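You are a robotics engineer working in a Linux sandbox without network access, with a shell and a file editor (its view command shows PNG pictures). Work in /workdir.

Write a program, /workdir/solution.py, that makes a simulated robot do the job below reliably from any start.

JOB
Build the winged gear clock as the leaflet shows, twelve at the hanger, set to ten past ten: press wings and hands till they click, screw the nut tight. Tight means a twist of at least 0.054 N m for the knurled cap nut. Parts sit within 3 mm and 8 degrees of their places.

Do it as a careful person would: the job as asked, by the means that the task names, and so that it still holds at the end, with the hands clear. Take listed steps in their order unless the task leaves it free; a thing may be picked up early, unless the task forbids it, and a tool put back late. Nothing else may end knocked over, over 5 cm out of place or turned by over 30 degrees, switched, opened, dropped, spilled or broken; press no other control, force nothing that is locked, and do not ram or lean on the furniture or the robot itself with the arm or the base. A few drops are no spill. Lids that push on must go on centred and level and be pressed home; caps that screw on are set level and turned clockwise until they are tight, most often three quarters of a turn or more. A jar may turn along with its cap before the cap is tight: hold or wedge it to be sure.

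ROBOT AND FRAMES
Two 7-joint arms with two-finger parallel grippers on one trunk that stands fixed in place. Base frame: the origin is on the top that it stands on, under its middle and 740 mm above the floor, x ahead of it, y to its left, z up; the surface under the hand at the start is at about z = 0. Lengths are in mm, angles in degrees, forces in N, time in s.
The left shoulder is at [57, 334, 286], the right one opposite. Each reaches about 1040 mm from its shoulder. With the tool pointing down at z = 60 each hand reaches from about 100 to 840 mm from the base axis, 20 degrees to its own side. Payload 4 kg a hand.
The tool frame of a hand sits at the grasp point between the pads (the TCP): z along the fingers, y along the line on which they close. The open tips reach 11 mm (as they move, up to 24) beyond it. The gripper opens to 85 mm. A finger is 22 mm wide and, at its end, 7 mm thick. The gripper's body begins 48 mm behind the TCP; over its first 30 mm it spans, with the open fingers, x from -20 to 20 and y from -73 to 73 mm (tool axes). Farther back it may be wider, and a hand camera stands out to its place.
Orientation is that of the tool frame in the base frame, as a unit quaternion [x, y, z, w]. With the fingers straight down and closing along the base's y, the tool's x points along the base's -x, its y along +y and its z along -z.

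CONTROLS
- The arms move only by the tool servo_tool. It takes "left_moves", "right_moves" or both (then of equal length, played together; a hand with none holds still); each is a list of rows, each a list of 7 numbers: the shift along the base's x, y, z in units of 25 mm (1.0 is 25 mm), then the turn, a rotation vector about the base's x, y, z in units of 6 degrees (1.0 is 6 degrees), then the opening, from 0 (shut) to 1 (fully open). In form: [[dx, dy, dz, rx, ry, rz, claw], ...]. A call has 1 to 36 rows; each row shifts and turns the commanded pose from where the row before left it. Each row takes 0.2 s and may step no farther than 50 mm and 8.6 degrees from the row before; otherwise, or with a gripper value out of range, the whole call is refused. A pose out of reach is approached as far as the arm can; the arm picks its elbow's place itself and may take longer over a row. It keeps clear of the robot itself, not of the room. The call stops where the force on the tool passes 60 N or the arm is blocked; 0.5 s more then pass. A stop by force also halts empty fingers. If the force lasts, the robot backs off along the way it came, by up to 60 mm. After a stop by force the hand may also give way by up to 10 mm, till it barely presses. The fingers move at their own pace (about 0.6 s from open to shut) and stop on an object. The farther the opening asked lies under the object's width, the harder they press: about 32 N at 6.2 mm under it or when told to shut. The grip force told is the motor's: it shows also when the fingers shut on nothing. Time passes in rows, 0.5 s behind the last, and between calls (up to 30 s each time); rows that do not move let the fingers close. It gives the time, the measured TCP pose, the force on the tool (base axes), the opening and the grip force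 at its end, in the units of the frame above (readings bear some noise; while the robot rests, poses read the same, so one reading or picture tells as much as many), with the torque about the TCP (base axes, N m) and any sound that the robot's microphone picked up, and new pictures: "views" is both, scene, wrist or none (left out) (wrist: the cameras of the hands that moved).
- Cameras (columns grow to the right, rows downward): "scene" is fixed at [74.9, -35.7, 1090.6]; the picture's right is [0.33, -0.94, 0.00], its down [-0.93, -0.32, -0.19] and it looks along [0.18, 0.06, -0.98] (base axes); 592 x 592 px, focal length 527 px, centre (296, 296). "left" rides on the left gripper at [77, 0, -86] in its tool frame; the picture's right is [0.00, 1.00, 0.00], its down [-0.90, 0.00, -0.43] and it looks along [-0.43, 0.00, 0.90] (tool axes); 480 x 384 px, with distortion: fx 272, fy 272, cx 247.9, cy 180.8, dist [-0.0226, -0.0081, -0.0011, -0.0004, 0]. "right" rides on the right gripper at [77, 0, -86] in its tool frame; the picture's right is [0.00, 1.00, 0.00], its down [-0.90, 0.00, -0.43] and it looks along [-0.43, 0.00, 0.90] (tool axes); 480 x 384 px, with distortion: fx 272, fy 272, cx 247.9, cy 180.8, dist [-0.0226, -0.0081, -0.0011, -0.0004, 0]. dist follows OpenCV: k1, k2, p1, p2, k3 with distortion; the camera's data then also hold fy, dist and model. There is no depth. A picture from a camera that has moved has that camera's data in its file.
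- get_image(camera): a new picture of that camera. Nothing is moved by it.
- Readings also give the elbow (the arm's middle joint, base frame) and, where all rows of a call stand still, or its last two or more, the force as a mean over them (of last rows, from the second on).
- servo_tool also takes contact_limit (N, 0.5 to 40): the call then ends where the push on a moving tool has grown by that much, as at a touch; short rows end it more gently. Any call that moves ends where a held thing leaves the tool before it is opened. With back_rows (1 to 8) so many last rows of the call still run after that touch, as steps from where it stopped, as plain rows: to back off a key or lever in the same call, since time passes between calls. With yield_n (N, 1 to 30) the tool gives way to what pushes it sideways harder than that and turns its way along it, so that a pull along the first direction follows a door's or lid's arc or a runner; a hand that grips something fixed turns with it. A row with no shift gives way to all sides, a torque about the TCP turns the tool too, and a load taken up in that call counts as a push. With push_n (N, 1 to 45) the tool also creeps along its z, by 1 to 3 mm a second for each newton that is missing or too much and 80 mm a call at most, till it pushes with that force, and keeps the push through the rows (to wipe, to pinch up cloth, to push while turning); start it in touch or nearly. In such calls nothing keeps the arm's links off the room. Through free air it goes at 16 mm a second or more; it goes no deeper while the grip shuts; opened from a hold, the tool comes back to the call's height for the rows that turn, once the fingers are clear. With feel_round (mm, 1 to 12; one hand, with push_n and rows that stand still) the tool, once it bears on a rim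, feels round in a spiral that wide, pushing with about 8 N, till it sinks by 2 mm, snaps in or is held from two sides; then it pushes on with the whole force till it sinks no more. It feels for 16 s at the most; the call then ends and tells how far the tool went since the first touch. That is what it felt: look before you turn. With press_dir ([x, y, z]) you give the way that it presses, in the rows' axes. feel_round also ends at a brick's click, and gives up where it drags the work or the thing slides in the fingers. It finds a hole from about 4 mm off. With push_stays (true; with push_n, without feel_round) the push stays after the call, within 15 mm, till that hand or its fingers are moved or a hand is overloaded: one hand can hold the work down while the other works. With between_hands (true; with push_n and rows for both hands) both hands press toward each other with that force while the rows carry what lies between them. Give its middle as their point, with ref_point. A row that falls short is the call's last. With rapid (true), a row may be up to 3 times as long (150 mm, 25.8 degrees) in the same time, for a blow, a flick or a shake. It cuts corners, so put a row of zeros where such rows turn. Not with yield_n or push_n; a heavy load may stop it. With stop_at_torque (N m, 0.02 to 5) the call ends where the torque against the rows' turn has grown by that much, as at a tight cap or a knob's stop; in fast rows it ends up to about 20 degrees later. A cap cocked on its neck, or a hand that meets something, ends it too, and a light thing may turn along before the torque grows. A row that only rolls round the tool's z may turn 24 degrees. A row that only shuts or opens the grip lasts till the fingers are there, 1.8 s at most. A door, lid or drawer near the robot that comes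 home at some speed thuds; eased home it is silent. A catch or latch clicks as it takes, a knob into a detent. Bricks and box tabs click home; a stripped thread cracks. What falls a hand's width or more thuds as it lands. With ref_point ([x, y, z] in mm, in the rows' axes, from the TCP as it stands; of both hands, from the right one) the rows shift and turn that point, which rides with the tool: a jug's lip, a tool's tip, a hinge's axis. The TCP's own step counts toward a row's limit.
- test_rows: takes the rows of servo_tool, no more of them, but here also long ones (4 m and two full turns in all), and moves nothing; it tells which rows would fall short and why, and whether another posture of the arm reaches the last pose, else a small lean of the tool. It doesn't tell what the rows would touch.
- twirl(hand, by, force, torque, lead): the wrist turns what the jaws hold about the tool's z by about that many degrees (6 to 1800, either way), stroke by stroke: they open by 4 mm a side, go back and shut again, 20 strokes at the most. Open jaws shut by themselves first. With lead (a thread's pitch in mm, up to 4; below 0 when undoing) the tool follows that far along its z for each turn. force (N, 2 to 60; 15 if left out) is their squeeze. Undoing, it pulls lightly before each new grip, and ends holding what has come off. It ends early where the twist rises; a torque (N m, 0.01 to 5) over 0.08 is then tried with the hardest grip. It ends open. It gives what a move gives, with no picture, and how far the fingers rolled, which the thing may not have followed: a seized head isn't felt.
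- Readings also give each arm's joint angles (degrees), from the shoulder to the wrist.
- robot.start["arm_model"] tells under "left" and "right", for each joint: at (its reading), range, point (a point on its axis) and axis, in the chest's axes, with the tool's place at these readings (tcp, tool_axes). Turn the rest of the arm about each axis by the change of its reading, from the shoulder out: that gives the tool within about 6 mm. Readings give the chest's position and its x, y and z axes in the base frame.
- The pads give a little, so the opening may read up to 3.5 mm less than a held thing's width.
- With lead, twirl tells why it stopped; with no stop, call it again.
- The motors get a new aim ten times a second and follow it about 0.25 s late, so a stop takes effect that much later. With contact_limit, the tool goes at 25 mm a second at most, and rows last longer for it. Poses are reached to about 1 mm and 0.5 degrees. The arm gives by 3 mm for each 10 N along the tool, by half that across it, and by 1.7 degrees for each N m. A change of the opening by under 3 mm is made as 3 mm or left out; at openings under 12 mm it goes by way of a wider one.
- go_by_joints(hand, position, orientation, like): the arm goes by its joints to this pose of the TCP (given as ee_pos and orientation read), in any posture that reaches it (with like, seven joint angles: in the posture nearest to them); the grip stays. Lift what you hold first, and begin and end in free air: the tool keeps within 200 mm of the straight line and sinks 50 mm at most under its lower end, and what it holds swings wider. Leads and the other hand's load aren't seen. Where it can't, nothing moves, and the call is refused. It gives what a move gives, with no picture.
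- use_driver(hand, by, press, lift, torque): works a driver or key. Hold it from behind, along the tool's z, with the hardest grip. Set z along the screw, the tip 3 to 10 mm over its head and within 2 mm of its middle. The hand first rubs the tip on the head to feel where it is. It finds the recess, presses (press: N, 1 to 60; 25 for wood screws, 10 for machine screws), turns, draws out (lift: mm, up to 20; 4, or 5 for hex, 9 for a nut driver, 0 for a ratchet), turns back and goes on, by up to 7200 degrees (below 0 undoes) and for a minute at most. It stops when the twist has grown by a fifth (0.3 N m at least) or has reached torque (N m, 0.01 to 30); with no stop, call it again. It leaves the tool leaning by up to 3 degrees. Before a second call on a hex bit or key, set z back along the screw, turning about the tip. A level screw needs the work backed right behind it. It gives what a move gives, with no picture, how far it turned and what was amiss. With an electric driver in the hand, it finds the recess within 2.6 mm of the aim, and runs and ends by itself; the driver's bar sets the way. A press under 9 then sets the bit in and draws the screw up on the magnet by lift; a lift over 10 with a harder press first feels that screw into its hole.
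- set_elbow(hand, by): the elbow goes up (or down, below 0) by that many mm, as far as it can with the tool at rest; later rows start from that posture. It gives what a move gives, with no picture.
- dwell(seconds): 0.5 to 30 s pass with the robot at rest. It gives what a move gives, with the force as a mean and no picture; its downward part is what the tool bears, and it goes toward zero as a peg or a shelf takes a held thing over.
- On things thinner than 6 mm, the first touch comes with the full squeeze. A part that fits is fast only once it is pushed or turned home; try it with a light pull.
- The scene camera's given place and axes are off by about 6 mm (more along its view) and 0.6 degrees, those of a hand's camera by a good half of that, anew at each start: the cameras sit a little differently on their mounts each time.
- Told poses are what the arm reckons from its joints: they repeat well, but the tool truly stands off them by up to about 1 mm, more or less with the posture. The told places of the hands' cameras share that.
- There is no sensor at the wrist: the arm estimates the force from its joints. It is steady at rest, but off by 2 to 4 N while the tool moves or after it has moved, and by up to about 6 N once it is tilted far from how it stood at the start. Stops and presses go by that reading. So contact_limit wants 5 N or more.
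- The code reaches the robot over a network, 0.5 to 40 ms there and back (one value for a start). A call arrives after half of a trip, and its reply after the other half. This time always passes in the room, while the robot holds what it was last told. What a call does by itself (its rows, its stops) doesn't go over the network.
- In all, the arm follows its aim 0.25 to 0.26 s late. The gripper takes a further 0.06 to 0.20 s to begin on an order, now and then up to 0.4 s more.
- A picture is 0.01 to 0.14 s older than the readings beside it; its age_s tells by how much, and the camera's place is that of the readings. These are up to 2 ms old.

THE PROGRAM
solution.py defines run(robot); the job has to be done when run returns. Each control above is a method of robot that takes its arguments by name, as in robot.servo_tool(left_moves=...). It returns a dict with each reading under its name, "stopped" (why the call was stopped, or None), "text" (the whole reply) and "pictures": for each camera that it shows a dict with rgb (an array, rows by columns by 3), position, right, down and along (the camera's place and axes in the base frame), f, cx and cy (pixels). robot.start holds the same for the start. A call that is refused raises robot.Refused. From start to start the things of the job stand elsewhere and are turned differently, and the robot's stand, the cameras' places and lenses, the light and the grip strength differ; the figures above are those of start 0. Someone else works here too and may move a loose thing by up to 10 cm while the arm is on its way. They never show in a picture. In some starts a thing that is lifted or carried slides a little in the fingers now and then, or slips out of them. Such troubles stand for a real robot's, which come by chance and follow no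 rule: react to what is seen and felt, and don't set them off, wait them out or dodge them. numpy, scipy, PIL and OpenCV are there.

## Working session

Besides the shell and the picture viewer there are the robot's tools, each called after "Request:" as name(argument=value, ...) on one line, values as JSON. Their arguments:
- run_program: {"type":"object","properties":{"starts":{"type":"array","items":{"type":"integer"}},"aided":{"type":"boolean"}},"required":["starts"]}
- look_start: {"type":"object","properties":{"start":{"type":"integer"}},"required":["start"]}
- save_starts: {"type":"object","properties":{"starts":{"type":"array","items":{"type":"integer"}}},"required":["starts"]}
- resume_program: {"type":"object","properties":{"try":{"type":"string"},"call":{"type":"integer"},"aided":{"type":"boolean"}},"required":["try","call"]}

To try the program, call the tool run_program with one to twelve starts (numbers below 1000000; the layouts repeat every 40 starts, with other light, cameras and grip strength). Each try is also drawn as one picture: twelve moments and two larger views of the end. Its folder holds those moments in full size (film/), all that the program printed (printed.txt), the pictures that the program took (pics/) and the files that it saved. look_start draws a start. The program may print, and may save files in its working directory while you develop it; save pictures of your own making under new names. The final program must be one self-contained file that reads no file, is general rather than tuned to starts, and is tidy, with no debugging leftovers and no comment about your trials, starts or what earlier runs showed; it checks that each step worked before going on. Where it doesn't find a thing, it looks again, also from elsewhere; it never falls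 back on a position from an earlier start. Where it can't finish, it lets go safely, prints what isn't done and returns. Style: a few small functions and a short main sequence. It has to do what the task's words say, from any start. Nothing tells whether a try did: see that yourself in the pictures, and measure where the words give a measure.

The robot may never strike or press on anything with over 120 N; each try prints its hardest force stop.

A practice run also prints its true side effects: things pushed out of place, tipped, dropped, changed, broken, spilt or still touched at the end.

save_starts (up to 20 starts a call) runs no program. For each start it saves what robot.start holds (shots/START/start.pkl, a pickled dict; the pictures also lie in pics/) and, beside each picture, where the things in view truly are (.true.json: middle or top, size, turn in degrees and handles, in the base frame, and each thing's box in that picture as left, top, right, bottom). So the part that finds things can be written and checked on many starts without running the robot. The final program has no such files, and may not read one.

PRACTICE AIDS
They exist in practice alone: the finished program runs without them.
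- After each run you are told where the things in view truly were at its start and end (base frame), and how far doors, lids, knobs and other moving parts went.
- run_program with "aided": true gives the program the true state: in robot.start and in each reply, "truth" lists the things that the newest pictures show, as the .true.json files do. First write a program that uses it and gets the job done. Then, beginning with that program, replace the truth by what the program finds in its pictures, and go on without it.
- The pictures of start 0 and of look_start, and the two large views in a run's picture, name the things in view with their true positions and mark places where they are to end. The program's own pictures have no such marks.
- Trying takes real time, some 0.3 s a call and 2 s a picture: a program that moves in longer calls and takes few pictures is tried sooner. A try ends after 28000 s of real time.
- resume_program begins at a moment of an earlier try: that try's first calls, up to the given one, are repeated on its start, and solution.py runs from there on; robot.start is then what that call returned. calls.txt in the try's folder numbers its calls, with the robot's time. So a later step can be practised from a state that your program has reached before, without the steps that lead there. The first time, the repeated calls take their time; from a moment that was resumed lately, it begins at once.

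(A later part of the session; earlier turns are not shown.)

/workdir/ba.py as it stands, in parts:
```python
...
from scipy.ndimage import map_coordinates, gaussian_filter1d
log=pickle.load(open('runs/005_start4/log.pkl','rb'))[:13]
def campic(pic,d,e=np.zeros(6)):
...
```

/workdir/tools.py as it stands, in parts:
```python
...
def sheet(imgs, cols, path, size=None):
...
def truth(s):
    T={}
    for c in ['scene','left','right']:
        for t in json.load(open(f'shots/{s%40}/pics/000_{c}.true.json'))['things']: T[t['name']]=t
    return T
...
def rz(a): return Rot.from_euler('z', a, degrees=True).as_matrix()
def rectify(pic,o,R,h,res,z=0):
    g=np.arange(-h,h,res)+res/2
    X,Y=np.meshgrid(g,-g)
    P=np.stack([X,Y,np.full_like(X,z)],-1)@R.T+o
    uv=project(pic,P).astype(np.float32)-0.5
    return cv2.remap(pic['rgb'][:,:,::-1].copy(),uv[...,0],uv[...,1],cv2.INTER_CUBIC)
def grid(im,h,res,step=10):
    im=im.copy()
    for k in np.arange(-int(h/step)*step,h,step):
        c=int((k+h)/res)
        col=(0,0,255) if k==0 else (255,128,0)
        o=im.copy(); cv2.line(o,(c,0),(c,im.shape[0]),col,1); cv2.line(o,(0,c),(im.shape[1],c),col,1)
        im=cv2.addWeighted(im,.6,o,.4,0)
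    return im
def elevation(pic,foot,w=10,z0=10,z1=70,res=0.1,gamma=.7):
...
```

```bash
cd /workdir; python3 -c "
from tools import *
for s in range(40):
    d=pickle.load(open(f'shots/{s}/start.pkl','rb')); T=truth(s)
    f=T.get('floral paper pad',{}).get('centre',[0,0])[:2]; l=T.get('ledger paper pad',{}).get('centre',[0,0])[:2]
    I=lambda v:' '.join('%4d'%x for x in v)
    print('%2d'%s,I(f),'|',I(l[1:]),'| leaf',I(T['clock leaflet']['centre'][:2]),'| plq',I(T['clock plaque']['centre'][:2]),'%4d'%T['clock plaque']['yaw'],'| ring',I(T['numeral ring']['centre'][:2]),'| Lelb',I(d['left_elbow']),'j',I(d['left_joint angles'][2::2]),'| Rj',I(d['right_joint angles'][::2]))
"
python3 -c "
from tools import *
sheet([cv2.imread(f'shots/{s}/pics/000_scene.png') for s in (10,15,17,19,9,11)],3,'v/a.png',(500,500))
"
```

```text
 0    0    0 |  560 | leaf  614  109 | plq  245   97   28 | ring  218  439 | Lelb  256  507  614 j  -72   37  149 | Rj   19  -19    7  141
 1  630 -325 |    0 | leaf  599  158 | plq  241   62   32 | ring  210  458 | Lelb  230  470  645 j  -74   31  141 | Rj   -5  -44   14  140
 2  580 -575 |    0 | leaf  570 -202 | plq  230 -142   78 | ring  152  124 | Lelb  304  117  555 j    4   -3  140 | Rj   15   51  -15 -142
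 3  630 -625 |    0 | leaf  628 -258 | plq  287 -235  -99 | ring  210   25 | Lelb  304  137  569 j    3   -2  142 | Rj  -22   23   -8 -134
 4  630 -325 |    0 | leaf  624  102 | plq  323   76  -48 | ring  289  479 | Lelb  201  425  671 j  -75   24  134 | Rj   -4  -39   11  144
 5  630 -625 |    0 | leaf  601 -209 | plq  293 -238   56 | ring  186   52 | Lelb  181  216  672 j   -3    1  131 | Rj  -15   21   -1 -143
 6  630 -625 |    0 | leaf  628 -210 | plq  358 -233 -123 | ring  204   52 | Lelb  189  218  671 j   -7    2  130 | Rj   24   59  -13 -142
 7  630 -275 |    0 | leaf  631   91 | plq  351   99   46 | ring  217  469 | Lelb  190  573  603 j   76   40  136 | Rj   12  -29   11  138
 8  630 -625 |    0 | leaf  619 -158 | plq  349 -256 -162 | ring  202  -30 | Lelb  181  181  660 j    0    0  128 | Rj  -25   16   -7 -137
 9  630 -625 |    0 | leaf  617 -172 | plq  270 -248  -74 | ring  216  160 | Lelb  300  134  571 j    3   -2  142 | Rj  -26   15   -7 -137
10  580 -575 |    0 | leaf  567 -188 | plq  300 -177   19 | ring  148  128 | Lelb  191  193  661 j   -3    1  128 | Rj  -27   15   -6 -136
11  630 -625 |    0 | leaf  622 -230 | plq  355 -242 -172 | ring  186   58 | Lelb  321  152  564 j  -15   11  136 | Rj  -21   20   -9 -136
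12  630 -325 |    0 | leaf  616   51 | plq  259   47 -159 | ring  239  457 | Lelb  226  484  639 j  -95   33  124 | Rj    5  -35   12  139
13    0    0 |  560 | leaf  618   42 | plq  255   82  -55 | ring  229  401 | Lelb  184  371  685 j  -29    9  163 | Rj   -1  -39   12  141
14  630 -325 |    0 | leaf  609   72 | plq  298  100   80 | ring  196  433 | Lelb  166  434  679 j  -76   21  139 | Rj   19  -23   11  136
15  630 -625 |    0 | leaf  619 -222 | plq  267 -228 -160 | ring  204   76 | Lelb  212  220  662 j  -18    8  123 | Rj   -6   33  -12 -139
16    0    0 |  560 | leaf  629   76 | plq  368  134  174 | ring  234  407 | Lelb  250  562  581 j   79   46  137 | Rj   13  -22    7  143
17  630 -625 |    0 | leaf  592 -134 | plq  302 -238  -77 | ring  207   25 | Lelb  168  197  671 j    5   -2  132 | Rj   11   42   -6 -148
18  630 -325 |    0 | leaf  617   40 | plq  299   61    1 | ring  212  299 | Lelb  145  343  698 j  -31    6  152 | Rj    8  -31   11  139
19  630 -325 |    0 | leaf  623   68 | plq  283   92 -122 | ring  198  465 | Lelb  207  481  650 j  -89   31  128 | Rj    9  -30   11  139
20  630 -625 |    0 | leaf  620 -202 | plq  272 -252  140 | ring  187   56 | Lelb  322  140  555 j  -16   12  134 | Rj  -20   21   -9 -137
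21  580 -275 |    0 | leaf  571  103 | plq  213  113  136 | ring  189  482 | Lelb  179  564  615 j   73   37  138 | Rj   36    5   -2  149
22  630 -625 |    0 | leaf  611 -216 | plq  325 -273 -173 | ring  191   72 | Lelb  300  134  571 j    3   -2  142 | Rj   11   46  -13 -143
23  630 -625 |    0 | leaf  625 -240 | plq  304 -241   51 | ring  189   26 | Lelb  187  204  666 j   -3    1  130 | Rj  -33   10   -4 -135
24  580 -425 |    0 | leaf  578  -11 | plq  200   -6 -170 | ring  237  306 | Lelb  235  302  667 j  -29   12  137 | Rj   38   73  -27 -145
25  630 -625 |    0 | leaf  621 -238 | plq  360 -248   22 | ring  233   61 | Lelb  227  137  619 j    9   -5  137 | Rj  -23   20   -8 -136
26  630 -625 |    0 | leaf  623 -255 | plq  354 -226   17 | ring  208   80 | Lelb  192  194  660 j   -3    1  128 | Rj  -28   14   -6 -136
27  630 -625 |    0 | leaf  586 -111 | plq  242 -237   76 | ring  199  182 | Lelb  180  192  664 j    0    0  128 | Rj    0   39   -8 -139
28    0    0 |    0 | leaf  607   78 | plq  300   86  -43 | ring  203  429 | Lelb  196  502  644 j   75   31  127 | Rj   36   -7    2  135
29  630 -325 |    0 | leaf  610   60 | plq  277   82  -42 | ring  236  431 | Lelb  221  384  670 j  -38   16  153 | Rj   -5  -42   13  141
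30  630 -625 |    0 | leaf  563 -182 | plq  254 -215 -177 | ring  208  131 | Lelb  180  179  659 j    1    0  128 | Rj    1   43  -17 -138
31    0    0 |    0 | leaf  625 -240 | plq  350 -244  -74 | ring  196   85 | Lelb  228  128  615 j    9   -6  136 | Rj  -55   26  -11  -97
32  630 -325 |    0 | leaf  610   58 | plq  267   89  158 | ring  223  331 | Lelb  169  371  690 j  -29    8  166 | Rj    8  -31   12  138
33    0    0 |  610 | leaf  616  117 | plq  255  165   22 | ring  280  516 | Lelb  239  322  667 j   45  -17 -139 | Rj   45   -2    1  131
34    0    0 |  560 | leaf  622   45 | plq  268   95  138 | ring  224  385 | Lelb  180  400  683 j  -44   14  160 | Rj   34   -9    2  135
35    0    0 |  560 | leaf  610   94 | plq  285   77 -136 | ring  249  482 | Lelb  233  235  658 j   56  -23 -152 | Rj   28  -15    3  136
36  630 -325 |    0 | leaf  611   52 | plq  279   87  -77 | ring  211  373 | Lelb  212  482  648 j  -78   30  143 | Rj   -6  -44   14  140
37  630 -325 |    0 | leaf  623   68 | plq  274   66  155 | ring  221  406 | Lelb  180  458  667 j  -71   24  151 | Rj    9  -27    9  142
38    0    0 |  560 | leaf  609   86 | plq  287   50 -144 | ring  208  371 | Lelb  172  190  667 j   74  -24 -153 | Rj    8  -31   11  139
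39  580 -275 |    0 | leaf  574  128 | plq  257  122 -102 | ring  158  519 | Lelb  209  182  651 j   80  -29 -143 | Rj    6  -34   12  138
```

View /workdir/v/a.png

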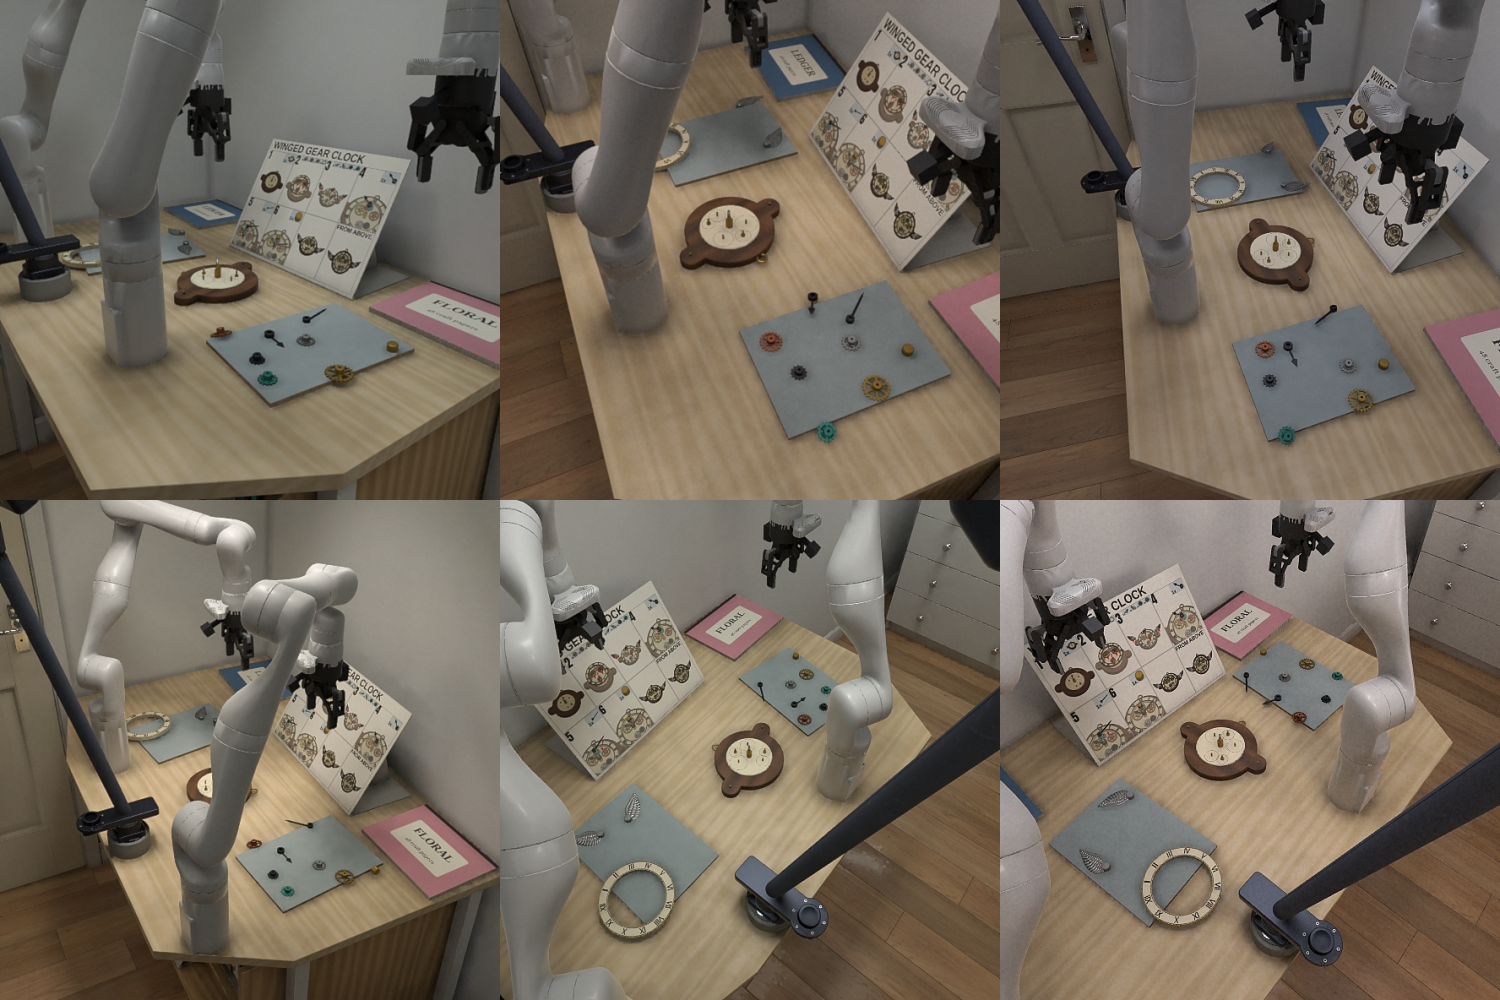

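```bash
cd /workdir; cat > kin0.py <<'EOF'
from tools import *
np.set_printoptions(precision=2,suppress=True,linewidth=170)
def fk(m,q):
    R=np.eye(3);t=np.zeros(3);P=[];A=[]
    for p,a,d in zip(m['point'],m['axis'],np.radians(np.subtract(q,m['at']))):
        p=R@p+t;a=R@a;a/=np.linalg.norm(a);P.append(p);A.append(a)
        S=Rot.from_rotvec(a*d).as_matrix();R=S@R;t=S@(t-p)+p
    return R@m['tcp']+t,R@np.array(m['tool_axes']).T,np.array(P),np.array(A)
for s in (0,7,33,3):
    d=pickle.load(open(f'shots/{s}/start.pkl','rb'))
    for side in ('left','right'):
        m=d['arm_model'][side]
        p,R,P,A=fk(m,np.zeros(7))
        print(s,side,m['at'],p,R.T.round(2).tolist())
        if s==0: print(np.hstack([P,A]))
for s in range(40):
    T=truth(s); out=[]
    for n,t in T.items():
        if 'pad' in n or 'board' in n or 'leaf' in n: continue
        c=np.array(t['centre'][:2]); l=np.linalg.norm(c-[60,330]); r=np.linalg.norm(c-[60,-330])
        if 'plaque' in n: out.insert(0,f'PLQ {l:.0f}/{r:.0f}')
        elif not(250<l<715) and not (250<r<715): out.append(f'{n.split()[-2]} {l:.0f}/{r:.0f}')
    print(s,*out,sep=' | ')
EOF
python3 kin0.py; python3 -c "
from tools import *
log=pickle.load(open('runs/006_start4/log.pkl','rb'))
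sheet([log[i]['pic']['rgb'][:,:,::-1] for i in (15,16,17,7,8,18)],3,'v/a.png',(600,480))
"
```

```text
0 left [-40.13, 39.64, -72.31, 80.62, 37.54, 86.14, 149.74] [  60.08  328.72 1044.74] [[-1.0, 0.0, 0.0], [-0.0, -1.0, 0.0], [0.0, 0.0, 1.0]]
[[  60.    330.   -128.3     0.      0.     -1.  ]
 [  59.97  335.39    0.      0.      1.      0.  ]
 [  59.98  341.79  210.38    0.      0.      1.  ]
 [  59.99  335.41  420.77    0.      1.     -0.  ]
 [  59.96  329.02  629.19    0.      0.      1.  ]
 [  59.99  328.83  735.24    0.      1.     -0.  ]
 [  60.07  328.67  902.64    0.      0.      1.  ]]
0 right [19.3, 22.14, -19.45, 74.34, 7.23, 84.75, 141.92] [  60.14 -328.56 1044.71] [[-1.0, 0.0, 0.0], [-0.0, -1.0, -0.0], [0.0, -0.0, 1.0]]
[[  60.   -330.   -128.3     0.      0.      1.  ]
 [  60.01 -335.41    0.      0.      1.      0.  ]
 [  59.97 -341.76  210.4    -0.     -0.     -1.  ]
 [  60.01 -335.32  420.82    0.      1.     -0.  ]
 [  60.09 -329.02  629.3    -0.      0.     -1.  ]
 [  60.03 -328.83  735.21    0.      1.      0.  ]
 [  60.1  -328.61  902.71   -0.      0.     -1.  ]]
7 left [116.03, -41.74, 76.5, 101.31, 40.22, 90.16, 136.34] [  60.05  328.59 1044.66] [[-1.0, 0.0, 0.0], [-0.0, -1.0, 0.0], [-0.0, 0.0, 1.0]]
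7 right [12.07, 23.85, -29.49, 80.41, 11.71, 78.73, 138.26] [  59.98 -328.74 1044.62] [[-1.0, 0.0, 0.0], [-0.0, -1.0, -0.0], [0.0, -0.0, 1.0]]
33 left [4.89, 24.6, 45.33, 80.55, -17.41, 81.98, -139.75] [  60.09  328.86 1044.62] [[-1.0, -0.0, 0.0], [0.0, -1.0, 0.0], [0.0, 0.0, 1.0]]
33 right [45.74, 23.91, -2.41, 84.76, 1.03, 71.44, 131.69] [  59.98 -328.54 1044.7 ] [[-1.0, -0.0, -0.0], [0.0, -1.0, 0.0], [-0.0, 0.0, 1.0]]
3 left [39.36, 47.69, 3.81, 27.14, -2.93, 105.19, 142.44] [  60.    328.7  1044.66] [[-1.0, 0.0, 0.0], [-0.0, -1.0, 0.0], [0.0, 0.0, 1.0]]
3 right [-22.68, 22.54, 23.63, 77.42, -8.92, 81.84, -134.01] [  59.85 -328.73 1044.68] [[-1.0, -0.0, -0.0], [0.0, -1.0, -0.0], [-0.0, -0.0, 1.0]]
0 | PLQ 298/465 | numeral 192/785
1 | PLQ 323/432 | numeral 197/802
2 | PLQ 502/253 | copper 750/161 | black 807/192 | hour 733/201
3 | PLQ 609/246 | copper 799/202
4 | PLQ 366/484
5 | PLQ 614/251 | copper 804/198 | black 860/236
6 | PLQ 637/313 | copper 789/212
7 | PLQ 372/518 | numeral 210/814
8 | PLQ 653/298 | copper 782/211 | black 870/239
9 | PLQ 615/225 | copper 791/204 | black 857/240
10 | PLQ 561/285 | verdigris 865/228 | black 818/197 | hour 799/224
11 | PLQ 644/308 | copper 793/236
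12 | PLQ 346/426 | numeral 219/807
13 | PLQ 315/456 | numeral 183/750
14 | PLQ 331/491 | numeral 171/775
15 | PLQ 595/231 | copper 827/232
16 | PLQ 365/557 | numeral 190/757
17 | PLQ 617/259 | copper 822/210
18 | PLQ 360/458
19 | PLQ 326/477 | numeral 193/807
20 | PLQ 619/226 | copper 824/222
21 | PLQ 266/469 | numeral 199/822
22 | PLQ 659/271 | copper 806/204
23 | PLQ 621/260 | copper 810/210
24 | PLQ 364/353 | brass 766/237 | verdigris 766/169
25 | PLQ 651/311
26 | PLQ 629/312 | copper 796/183 | black 849/221
27 | PLQ 595/204 | copper 825/230
28 | PLQ 342/480 | numeral 174/772
29 | PLQ 330/466 | numeral 203/781
30 | PLQ 578/226 | copper 776/213
31 | PLQ 643/302 | copper 774/167 | black 870/247 | hour 803/224
32 | PLQ 318/467
33 | PLQ 255/532
34 | PLQ 314/473 | numeral 173/734
35 | PLQ 339/465 | numeral 243/834
36 | PLQ 327/471 | numeral 157/719
37 | PLQ 340/450 | numeral 178/753
38 | PLQ 360/443 | numeral 154/716
39 | PLQ 286/493 | numeral 213/855
```

View /workdir/v/a.png

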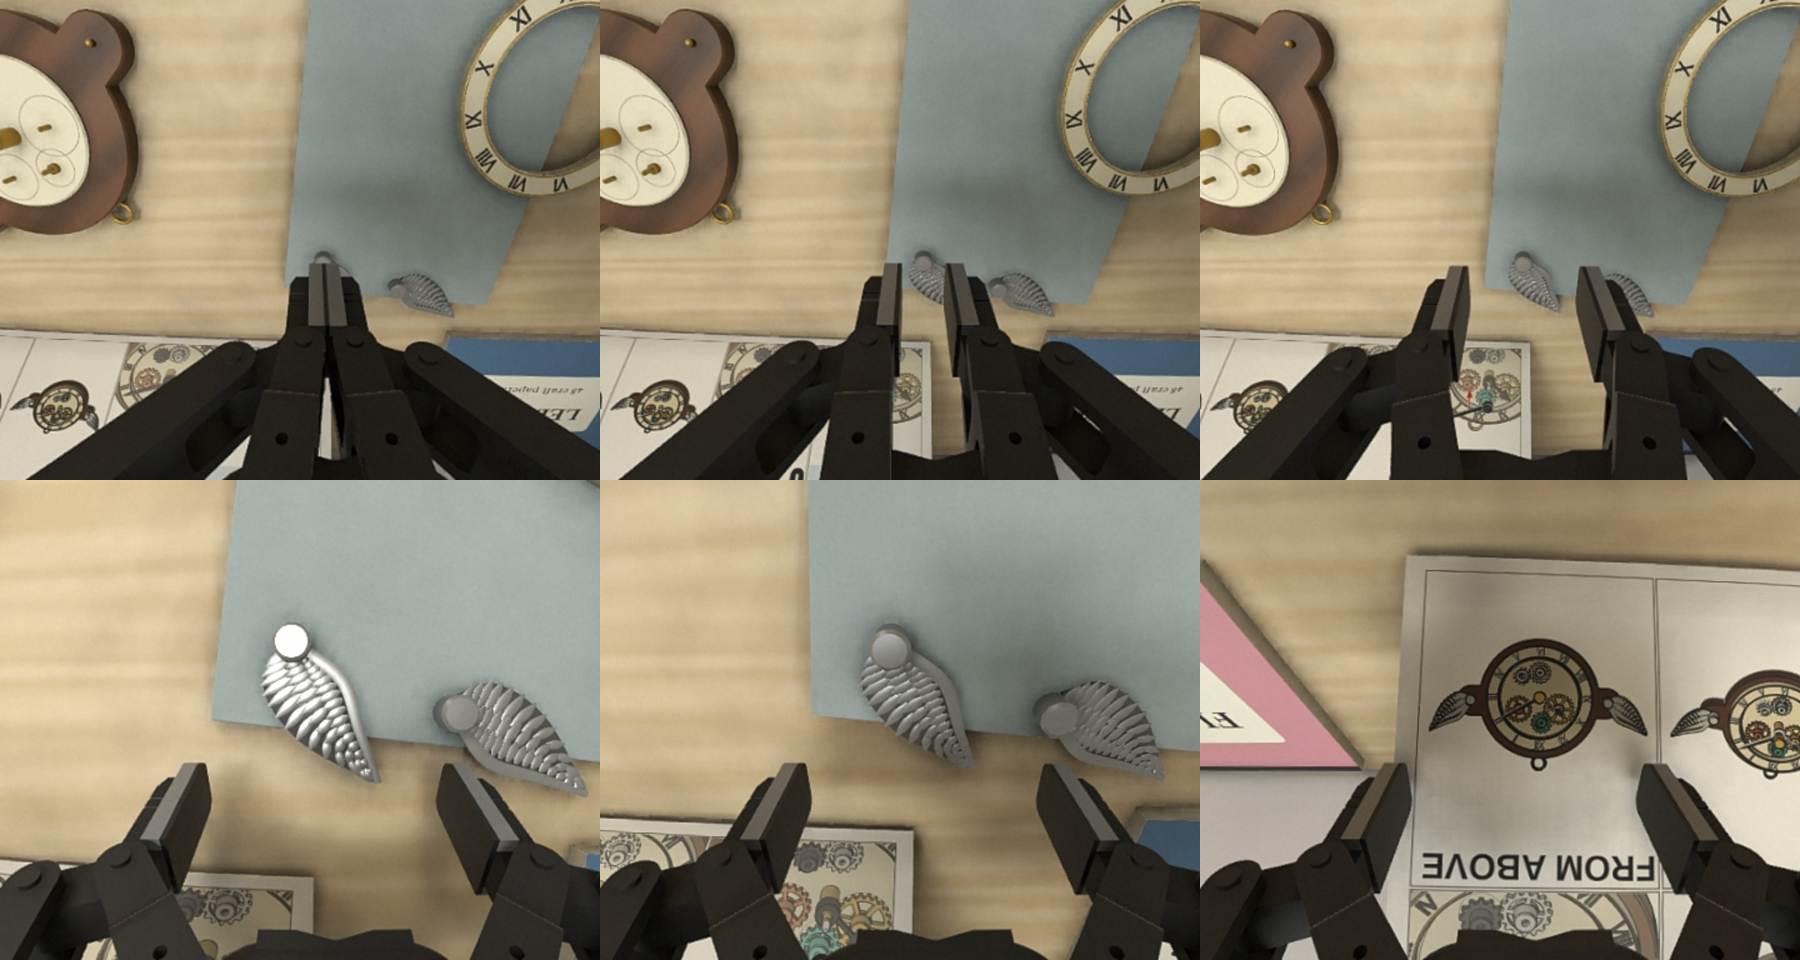

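```bash
cd /workdir; sed -e "s#runs/005_start4/log.pkl','rb'))\[:13\]#runs/006_start4/log.pkl','rb'))[:7]#" -e "s/ba4.pkl/ba4L.pkl/" -e "s/^g0=.*/g0=np.array([-27.9,16.1,21.9,29.5,17,18.9,-3.15,36.2,14.9,0,-36.2,15.9,25.9,-30.7,12.9, 56.7,22.2, 86,17, 96.3,6,22.])/" ba.py > baL.py; python3 baL.py | tail -18 | head -8
cat >> tools.py <<'EOF'
def campic(pic,d):
    Rc=np.stack([pic['right'],pic['down'],pic['along']],1)
    p=pic['position']+Rc@d[:3]; Rc=Rc@Rot.from_rotvec(np.radians(d[3:])).as_matrix()
    return dict(pic,position=p,right=Rc[:,0],down=Rc[:,1],along=Rc[:,2])
EOF
python3 -c "
from tools import *
log=pickle.load(open('runs/006_start4/log.pkl','rb'))
x,pics=pickle.load(open('ba4L.pkl','rb'))
ims=[]
for i,z in ((7,10),(8,10),(9,10),(7,20)):
    pic=campic(log[i]['pic'],x[3:9])
    ims.append(grid(rectify(pic,np.array([456,319,0]),rz(-6),40,0.1,z=z),40,.1,5))
sheet(ims,2,'v/a.png')
x,pics=pickle.load(open('ba4.pkl','rb'))
R=rz(x[2]);o=np.array([x[0],x[1],0])
ims=[grid(rectify(pics[i],R@np.array([e,6,0])+o,R,10,.08,z=24.5),10,.08,2) for e in (100,-100) for i in (0,2,4,9,10,11)]
sheet(ims,6,'v/b.png')
"
```

```text
4 0.15277293877634981 2498
3 0.13096037151433004 2489
2 0.12797384727098918 2433
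2 0.1275019489788658 2432
[315.82  70.82 -47.95  -5.06  -2.77  -5.99  -0.52  -0.33  -0.04]
[[-27.88  15.94  22.09]
 [ 29.98  16.91  19.04]
 [ -2.91  36.19  15.  ]
```

View /workdir/v/a.png

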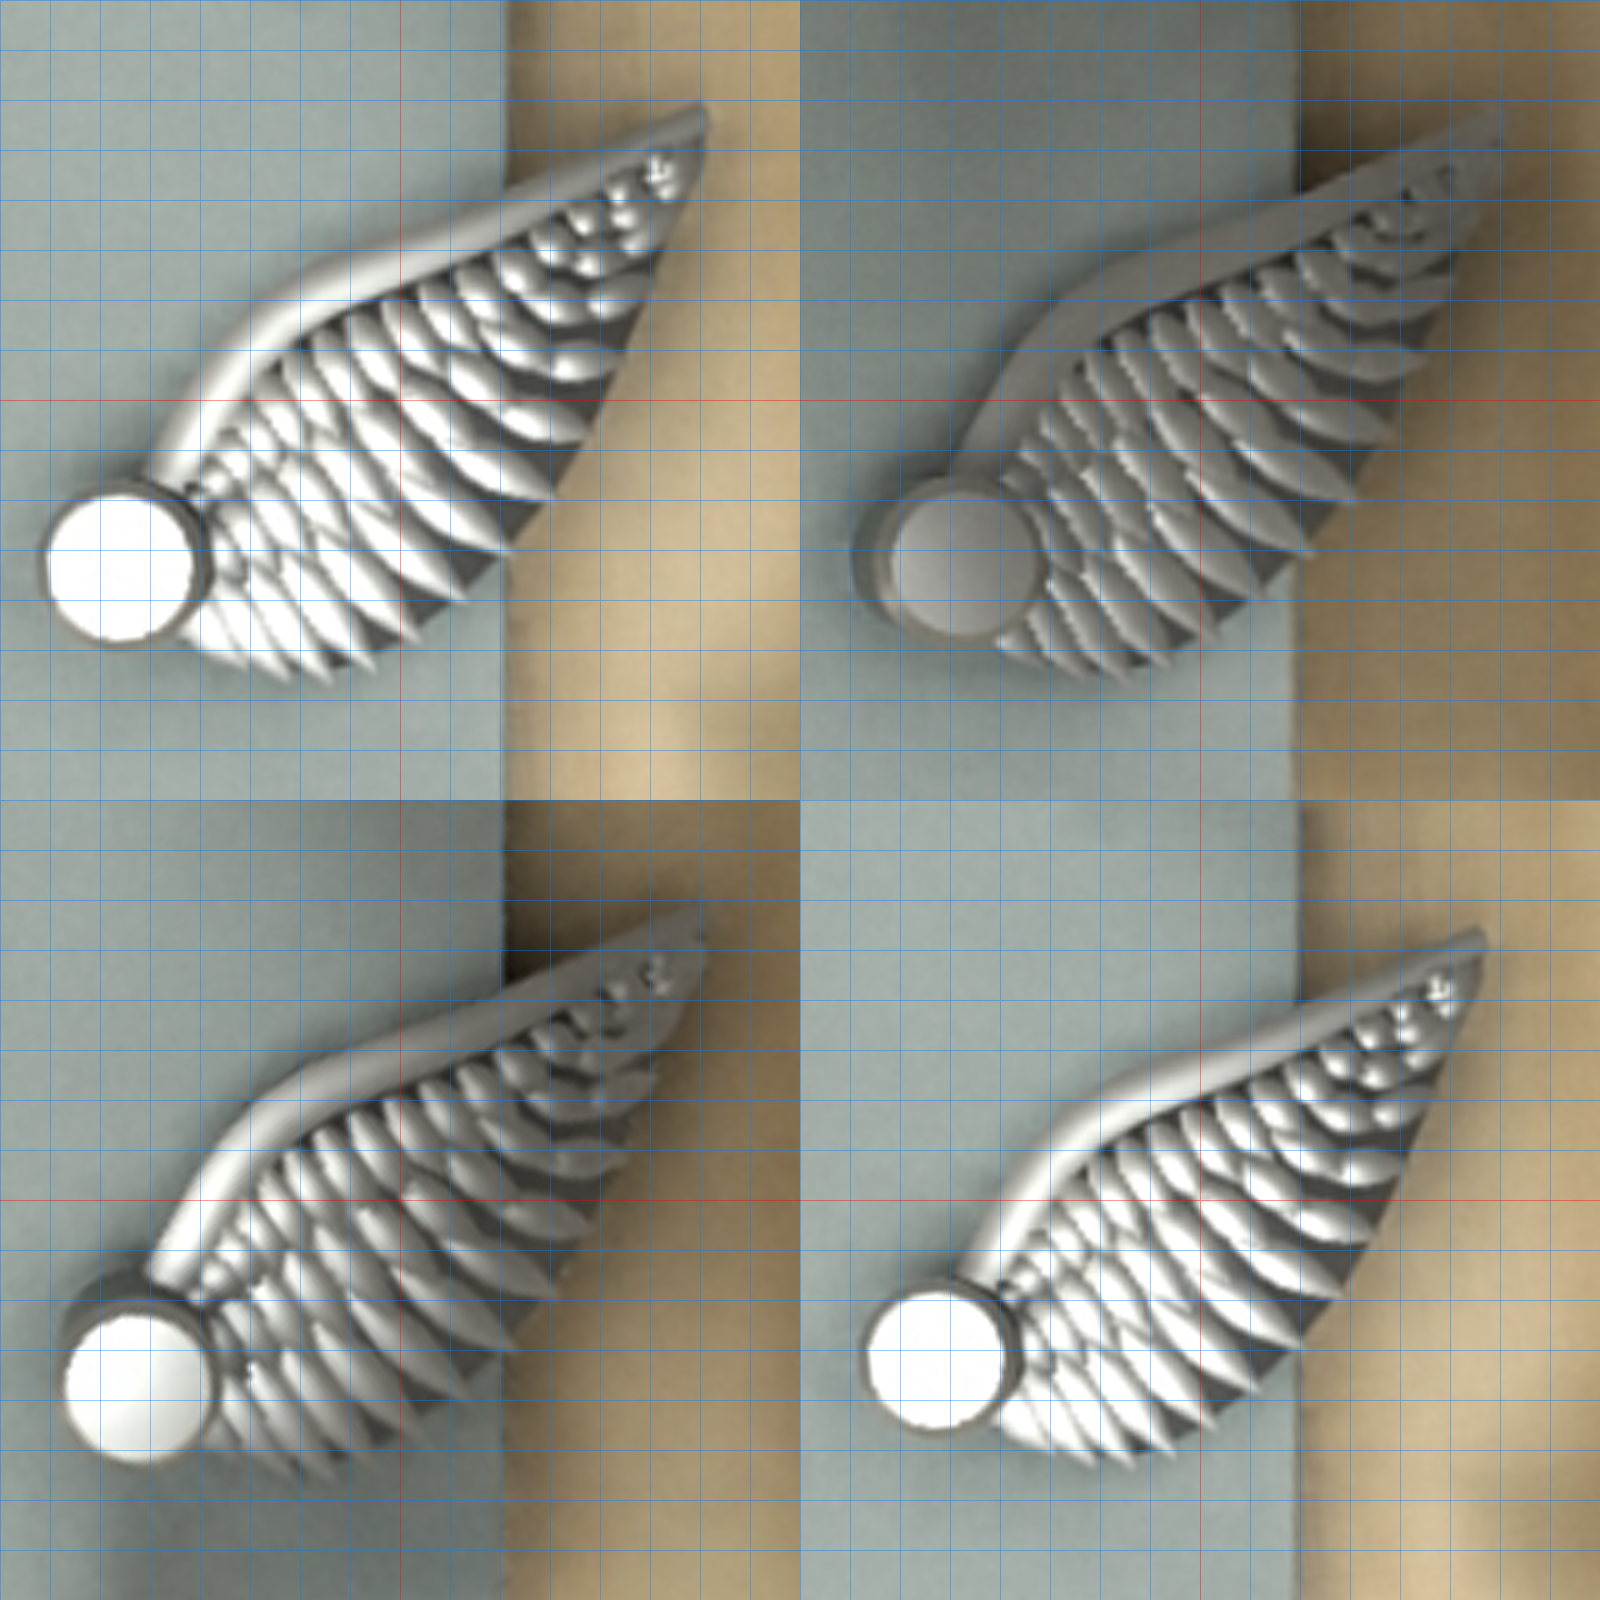

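View /workdir/v/b.png

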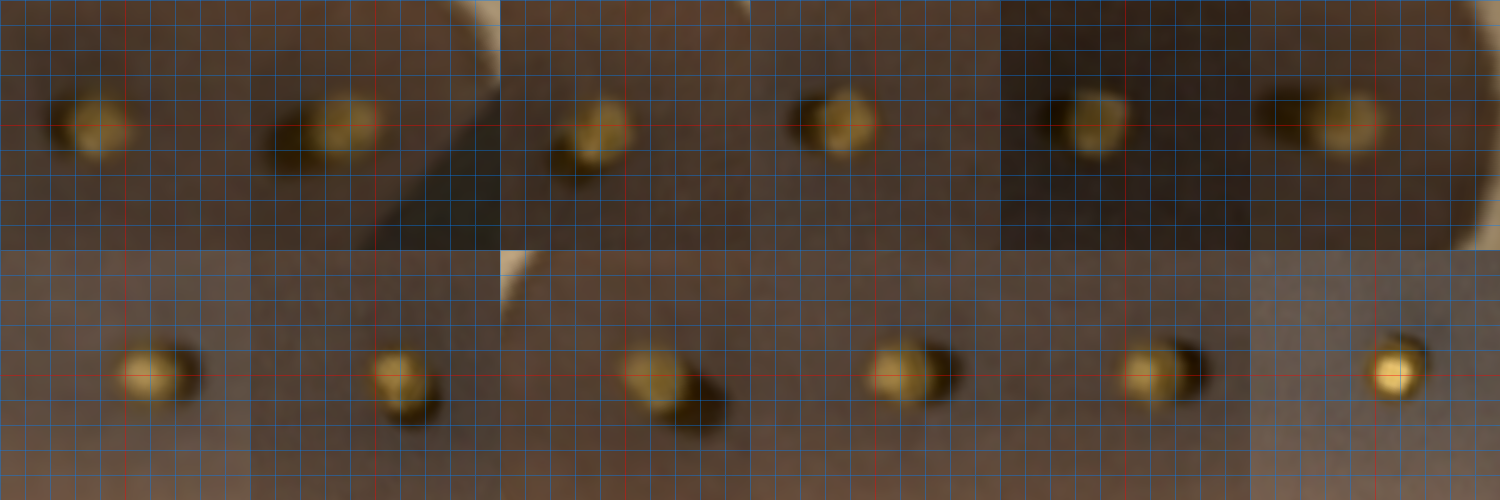

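```bash
cd /workdir; python3 -c "
from tools import *
log=pickle.load(open('runs/006_start4/log.pkl','rb'))
x,pics=pickle.load(open('ba4L.pkl','rb'))
pic=campic(log[18]['pic'],x[3:9])
a=np.degrees(np.arctan2(265,185))
R=rz(-92)@Rot.from_euler('x',a,degrees=True).as_matrix()
o=np.array([624,102,0])+rz(-92)@np.array([0,-96,0])
im=rectify(pic,o+R@np.array([152,68,0]),R,56,0.07)
im=(255*np.clip(im/160.,0,1)**.8).astype(np.uint8)
cv2.imwrite('v/a.png',im[300:1300])
"
```

```text
(no output)
```

View /workdir/v/a.png

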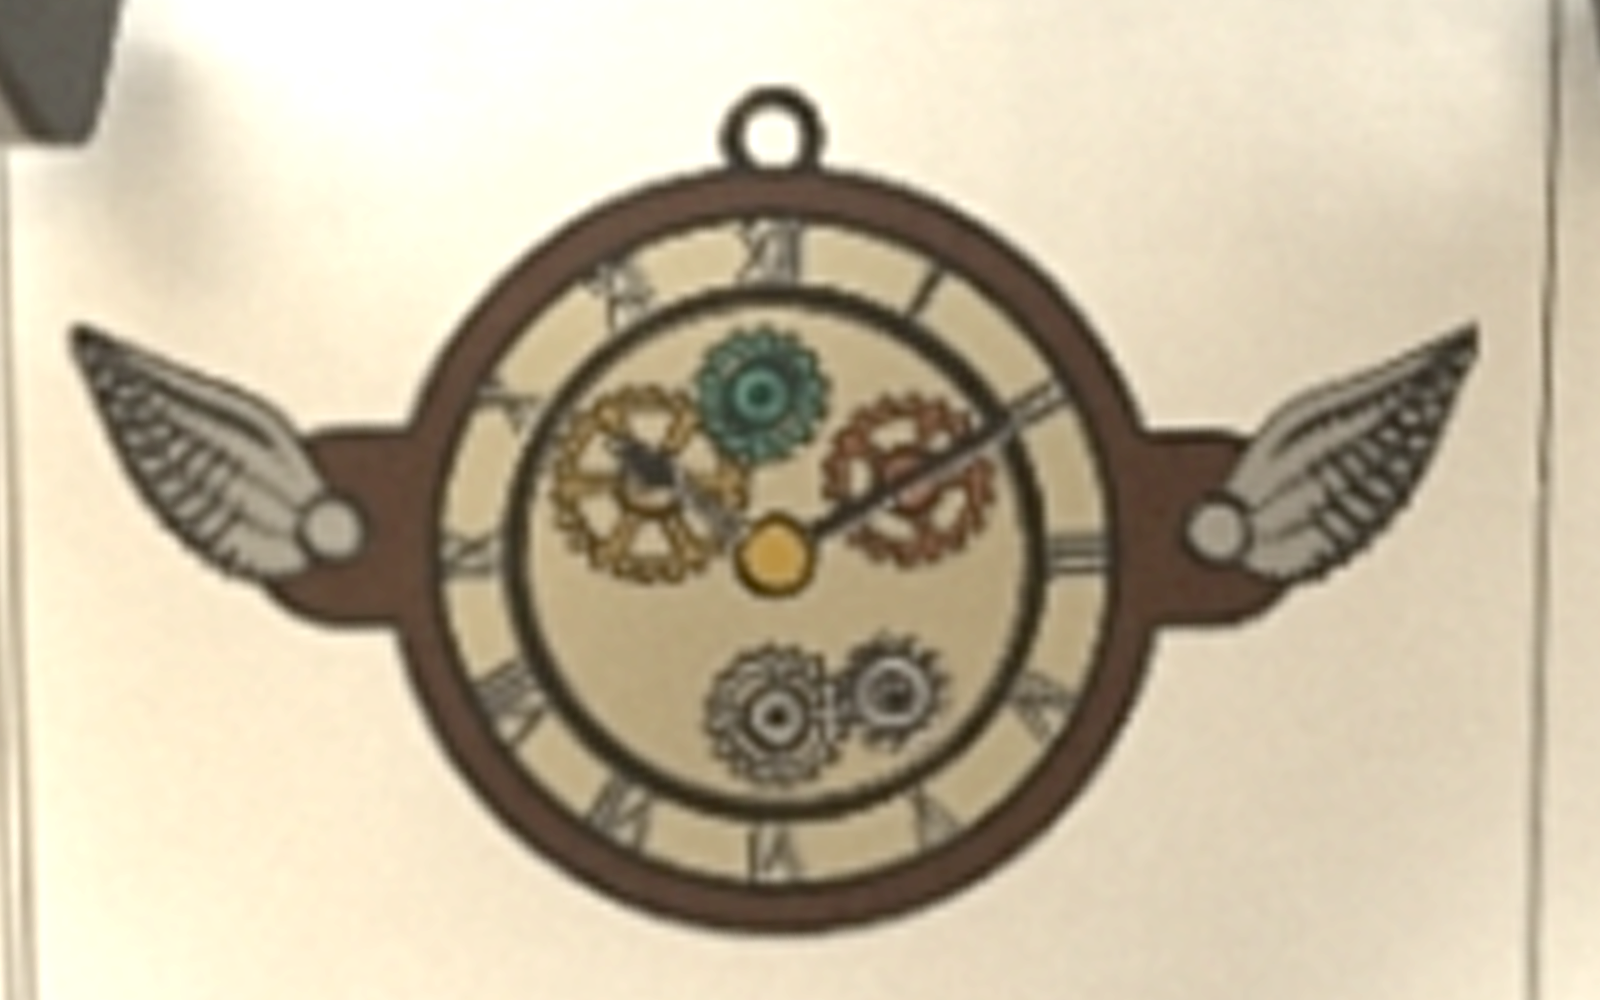

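```bash
cd /workdir; python3 -c "
from tools import *
log=pickle.load(open('runs/005_start4/log.pkl','rb'))
x,pics=pickle.load(open('ba4.pkl','rb'));T=truth(4)
ims=[];els=[]
for i in (16,19,22,25,28,31):
    t=T[log[i]['name']]; pic=campic(log[i]['pic'],x[3:9])
    ims.append(grid(rectify(pic,np.array([*t['centre'][:2],0]),rz(t['yaw']),25,0.1,z=11 if i<31 else 21),25,.1,5))
for i in (13,34):
    t=T[log[i]['name']]; pic=campic(log[i]['pic'],x[3:9])
    els.append(grid(rectify(pic,np.array([*t['centre'][:2],0]),rz(t['yaw']+90),40,0.1,z=10),40,.1,5)[280:520,25:775])
sheet(ims,3,'v/a.png');sheet(els,2,'v/b.png')
cv2.imwrite('v/a.png',np.vstack([cv2.imread('v/a.png'),cv2.imread('v/b.png')]))
els=[]
for i,off in ((29,0),(30,0),(17,0),(32,0),(14,-18.5),(35,-29.5),(14,15),(35,10)):
    t=T[log[i]['name']]; pic=campic(log[i]['pic'],x[3:9])
    c=np.array(t['centre'])+rz(t['yaw'])@[0,off,0]
    els.append(elevation(pic,c,w=18,z0=-10,z1=32,gamma=.55))
    print(log[i]['name'],np.degrees(np.arctan2(np.hypot(*(c-pic['position'])[:2]),(pic['position']-c)[2])))
sheet(els,4,'v/b.png')
"
```

```text
steel gear 37.60384679355433
steel gear 36.93725999113345
copper gear 23.17909922069955
knurled cap nut 43.056168066962
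hour hand 30.678070728134085
minute hand 51.11963525525083
hour hand 30.60070606178474
minute hand 52.28804384332471
```

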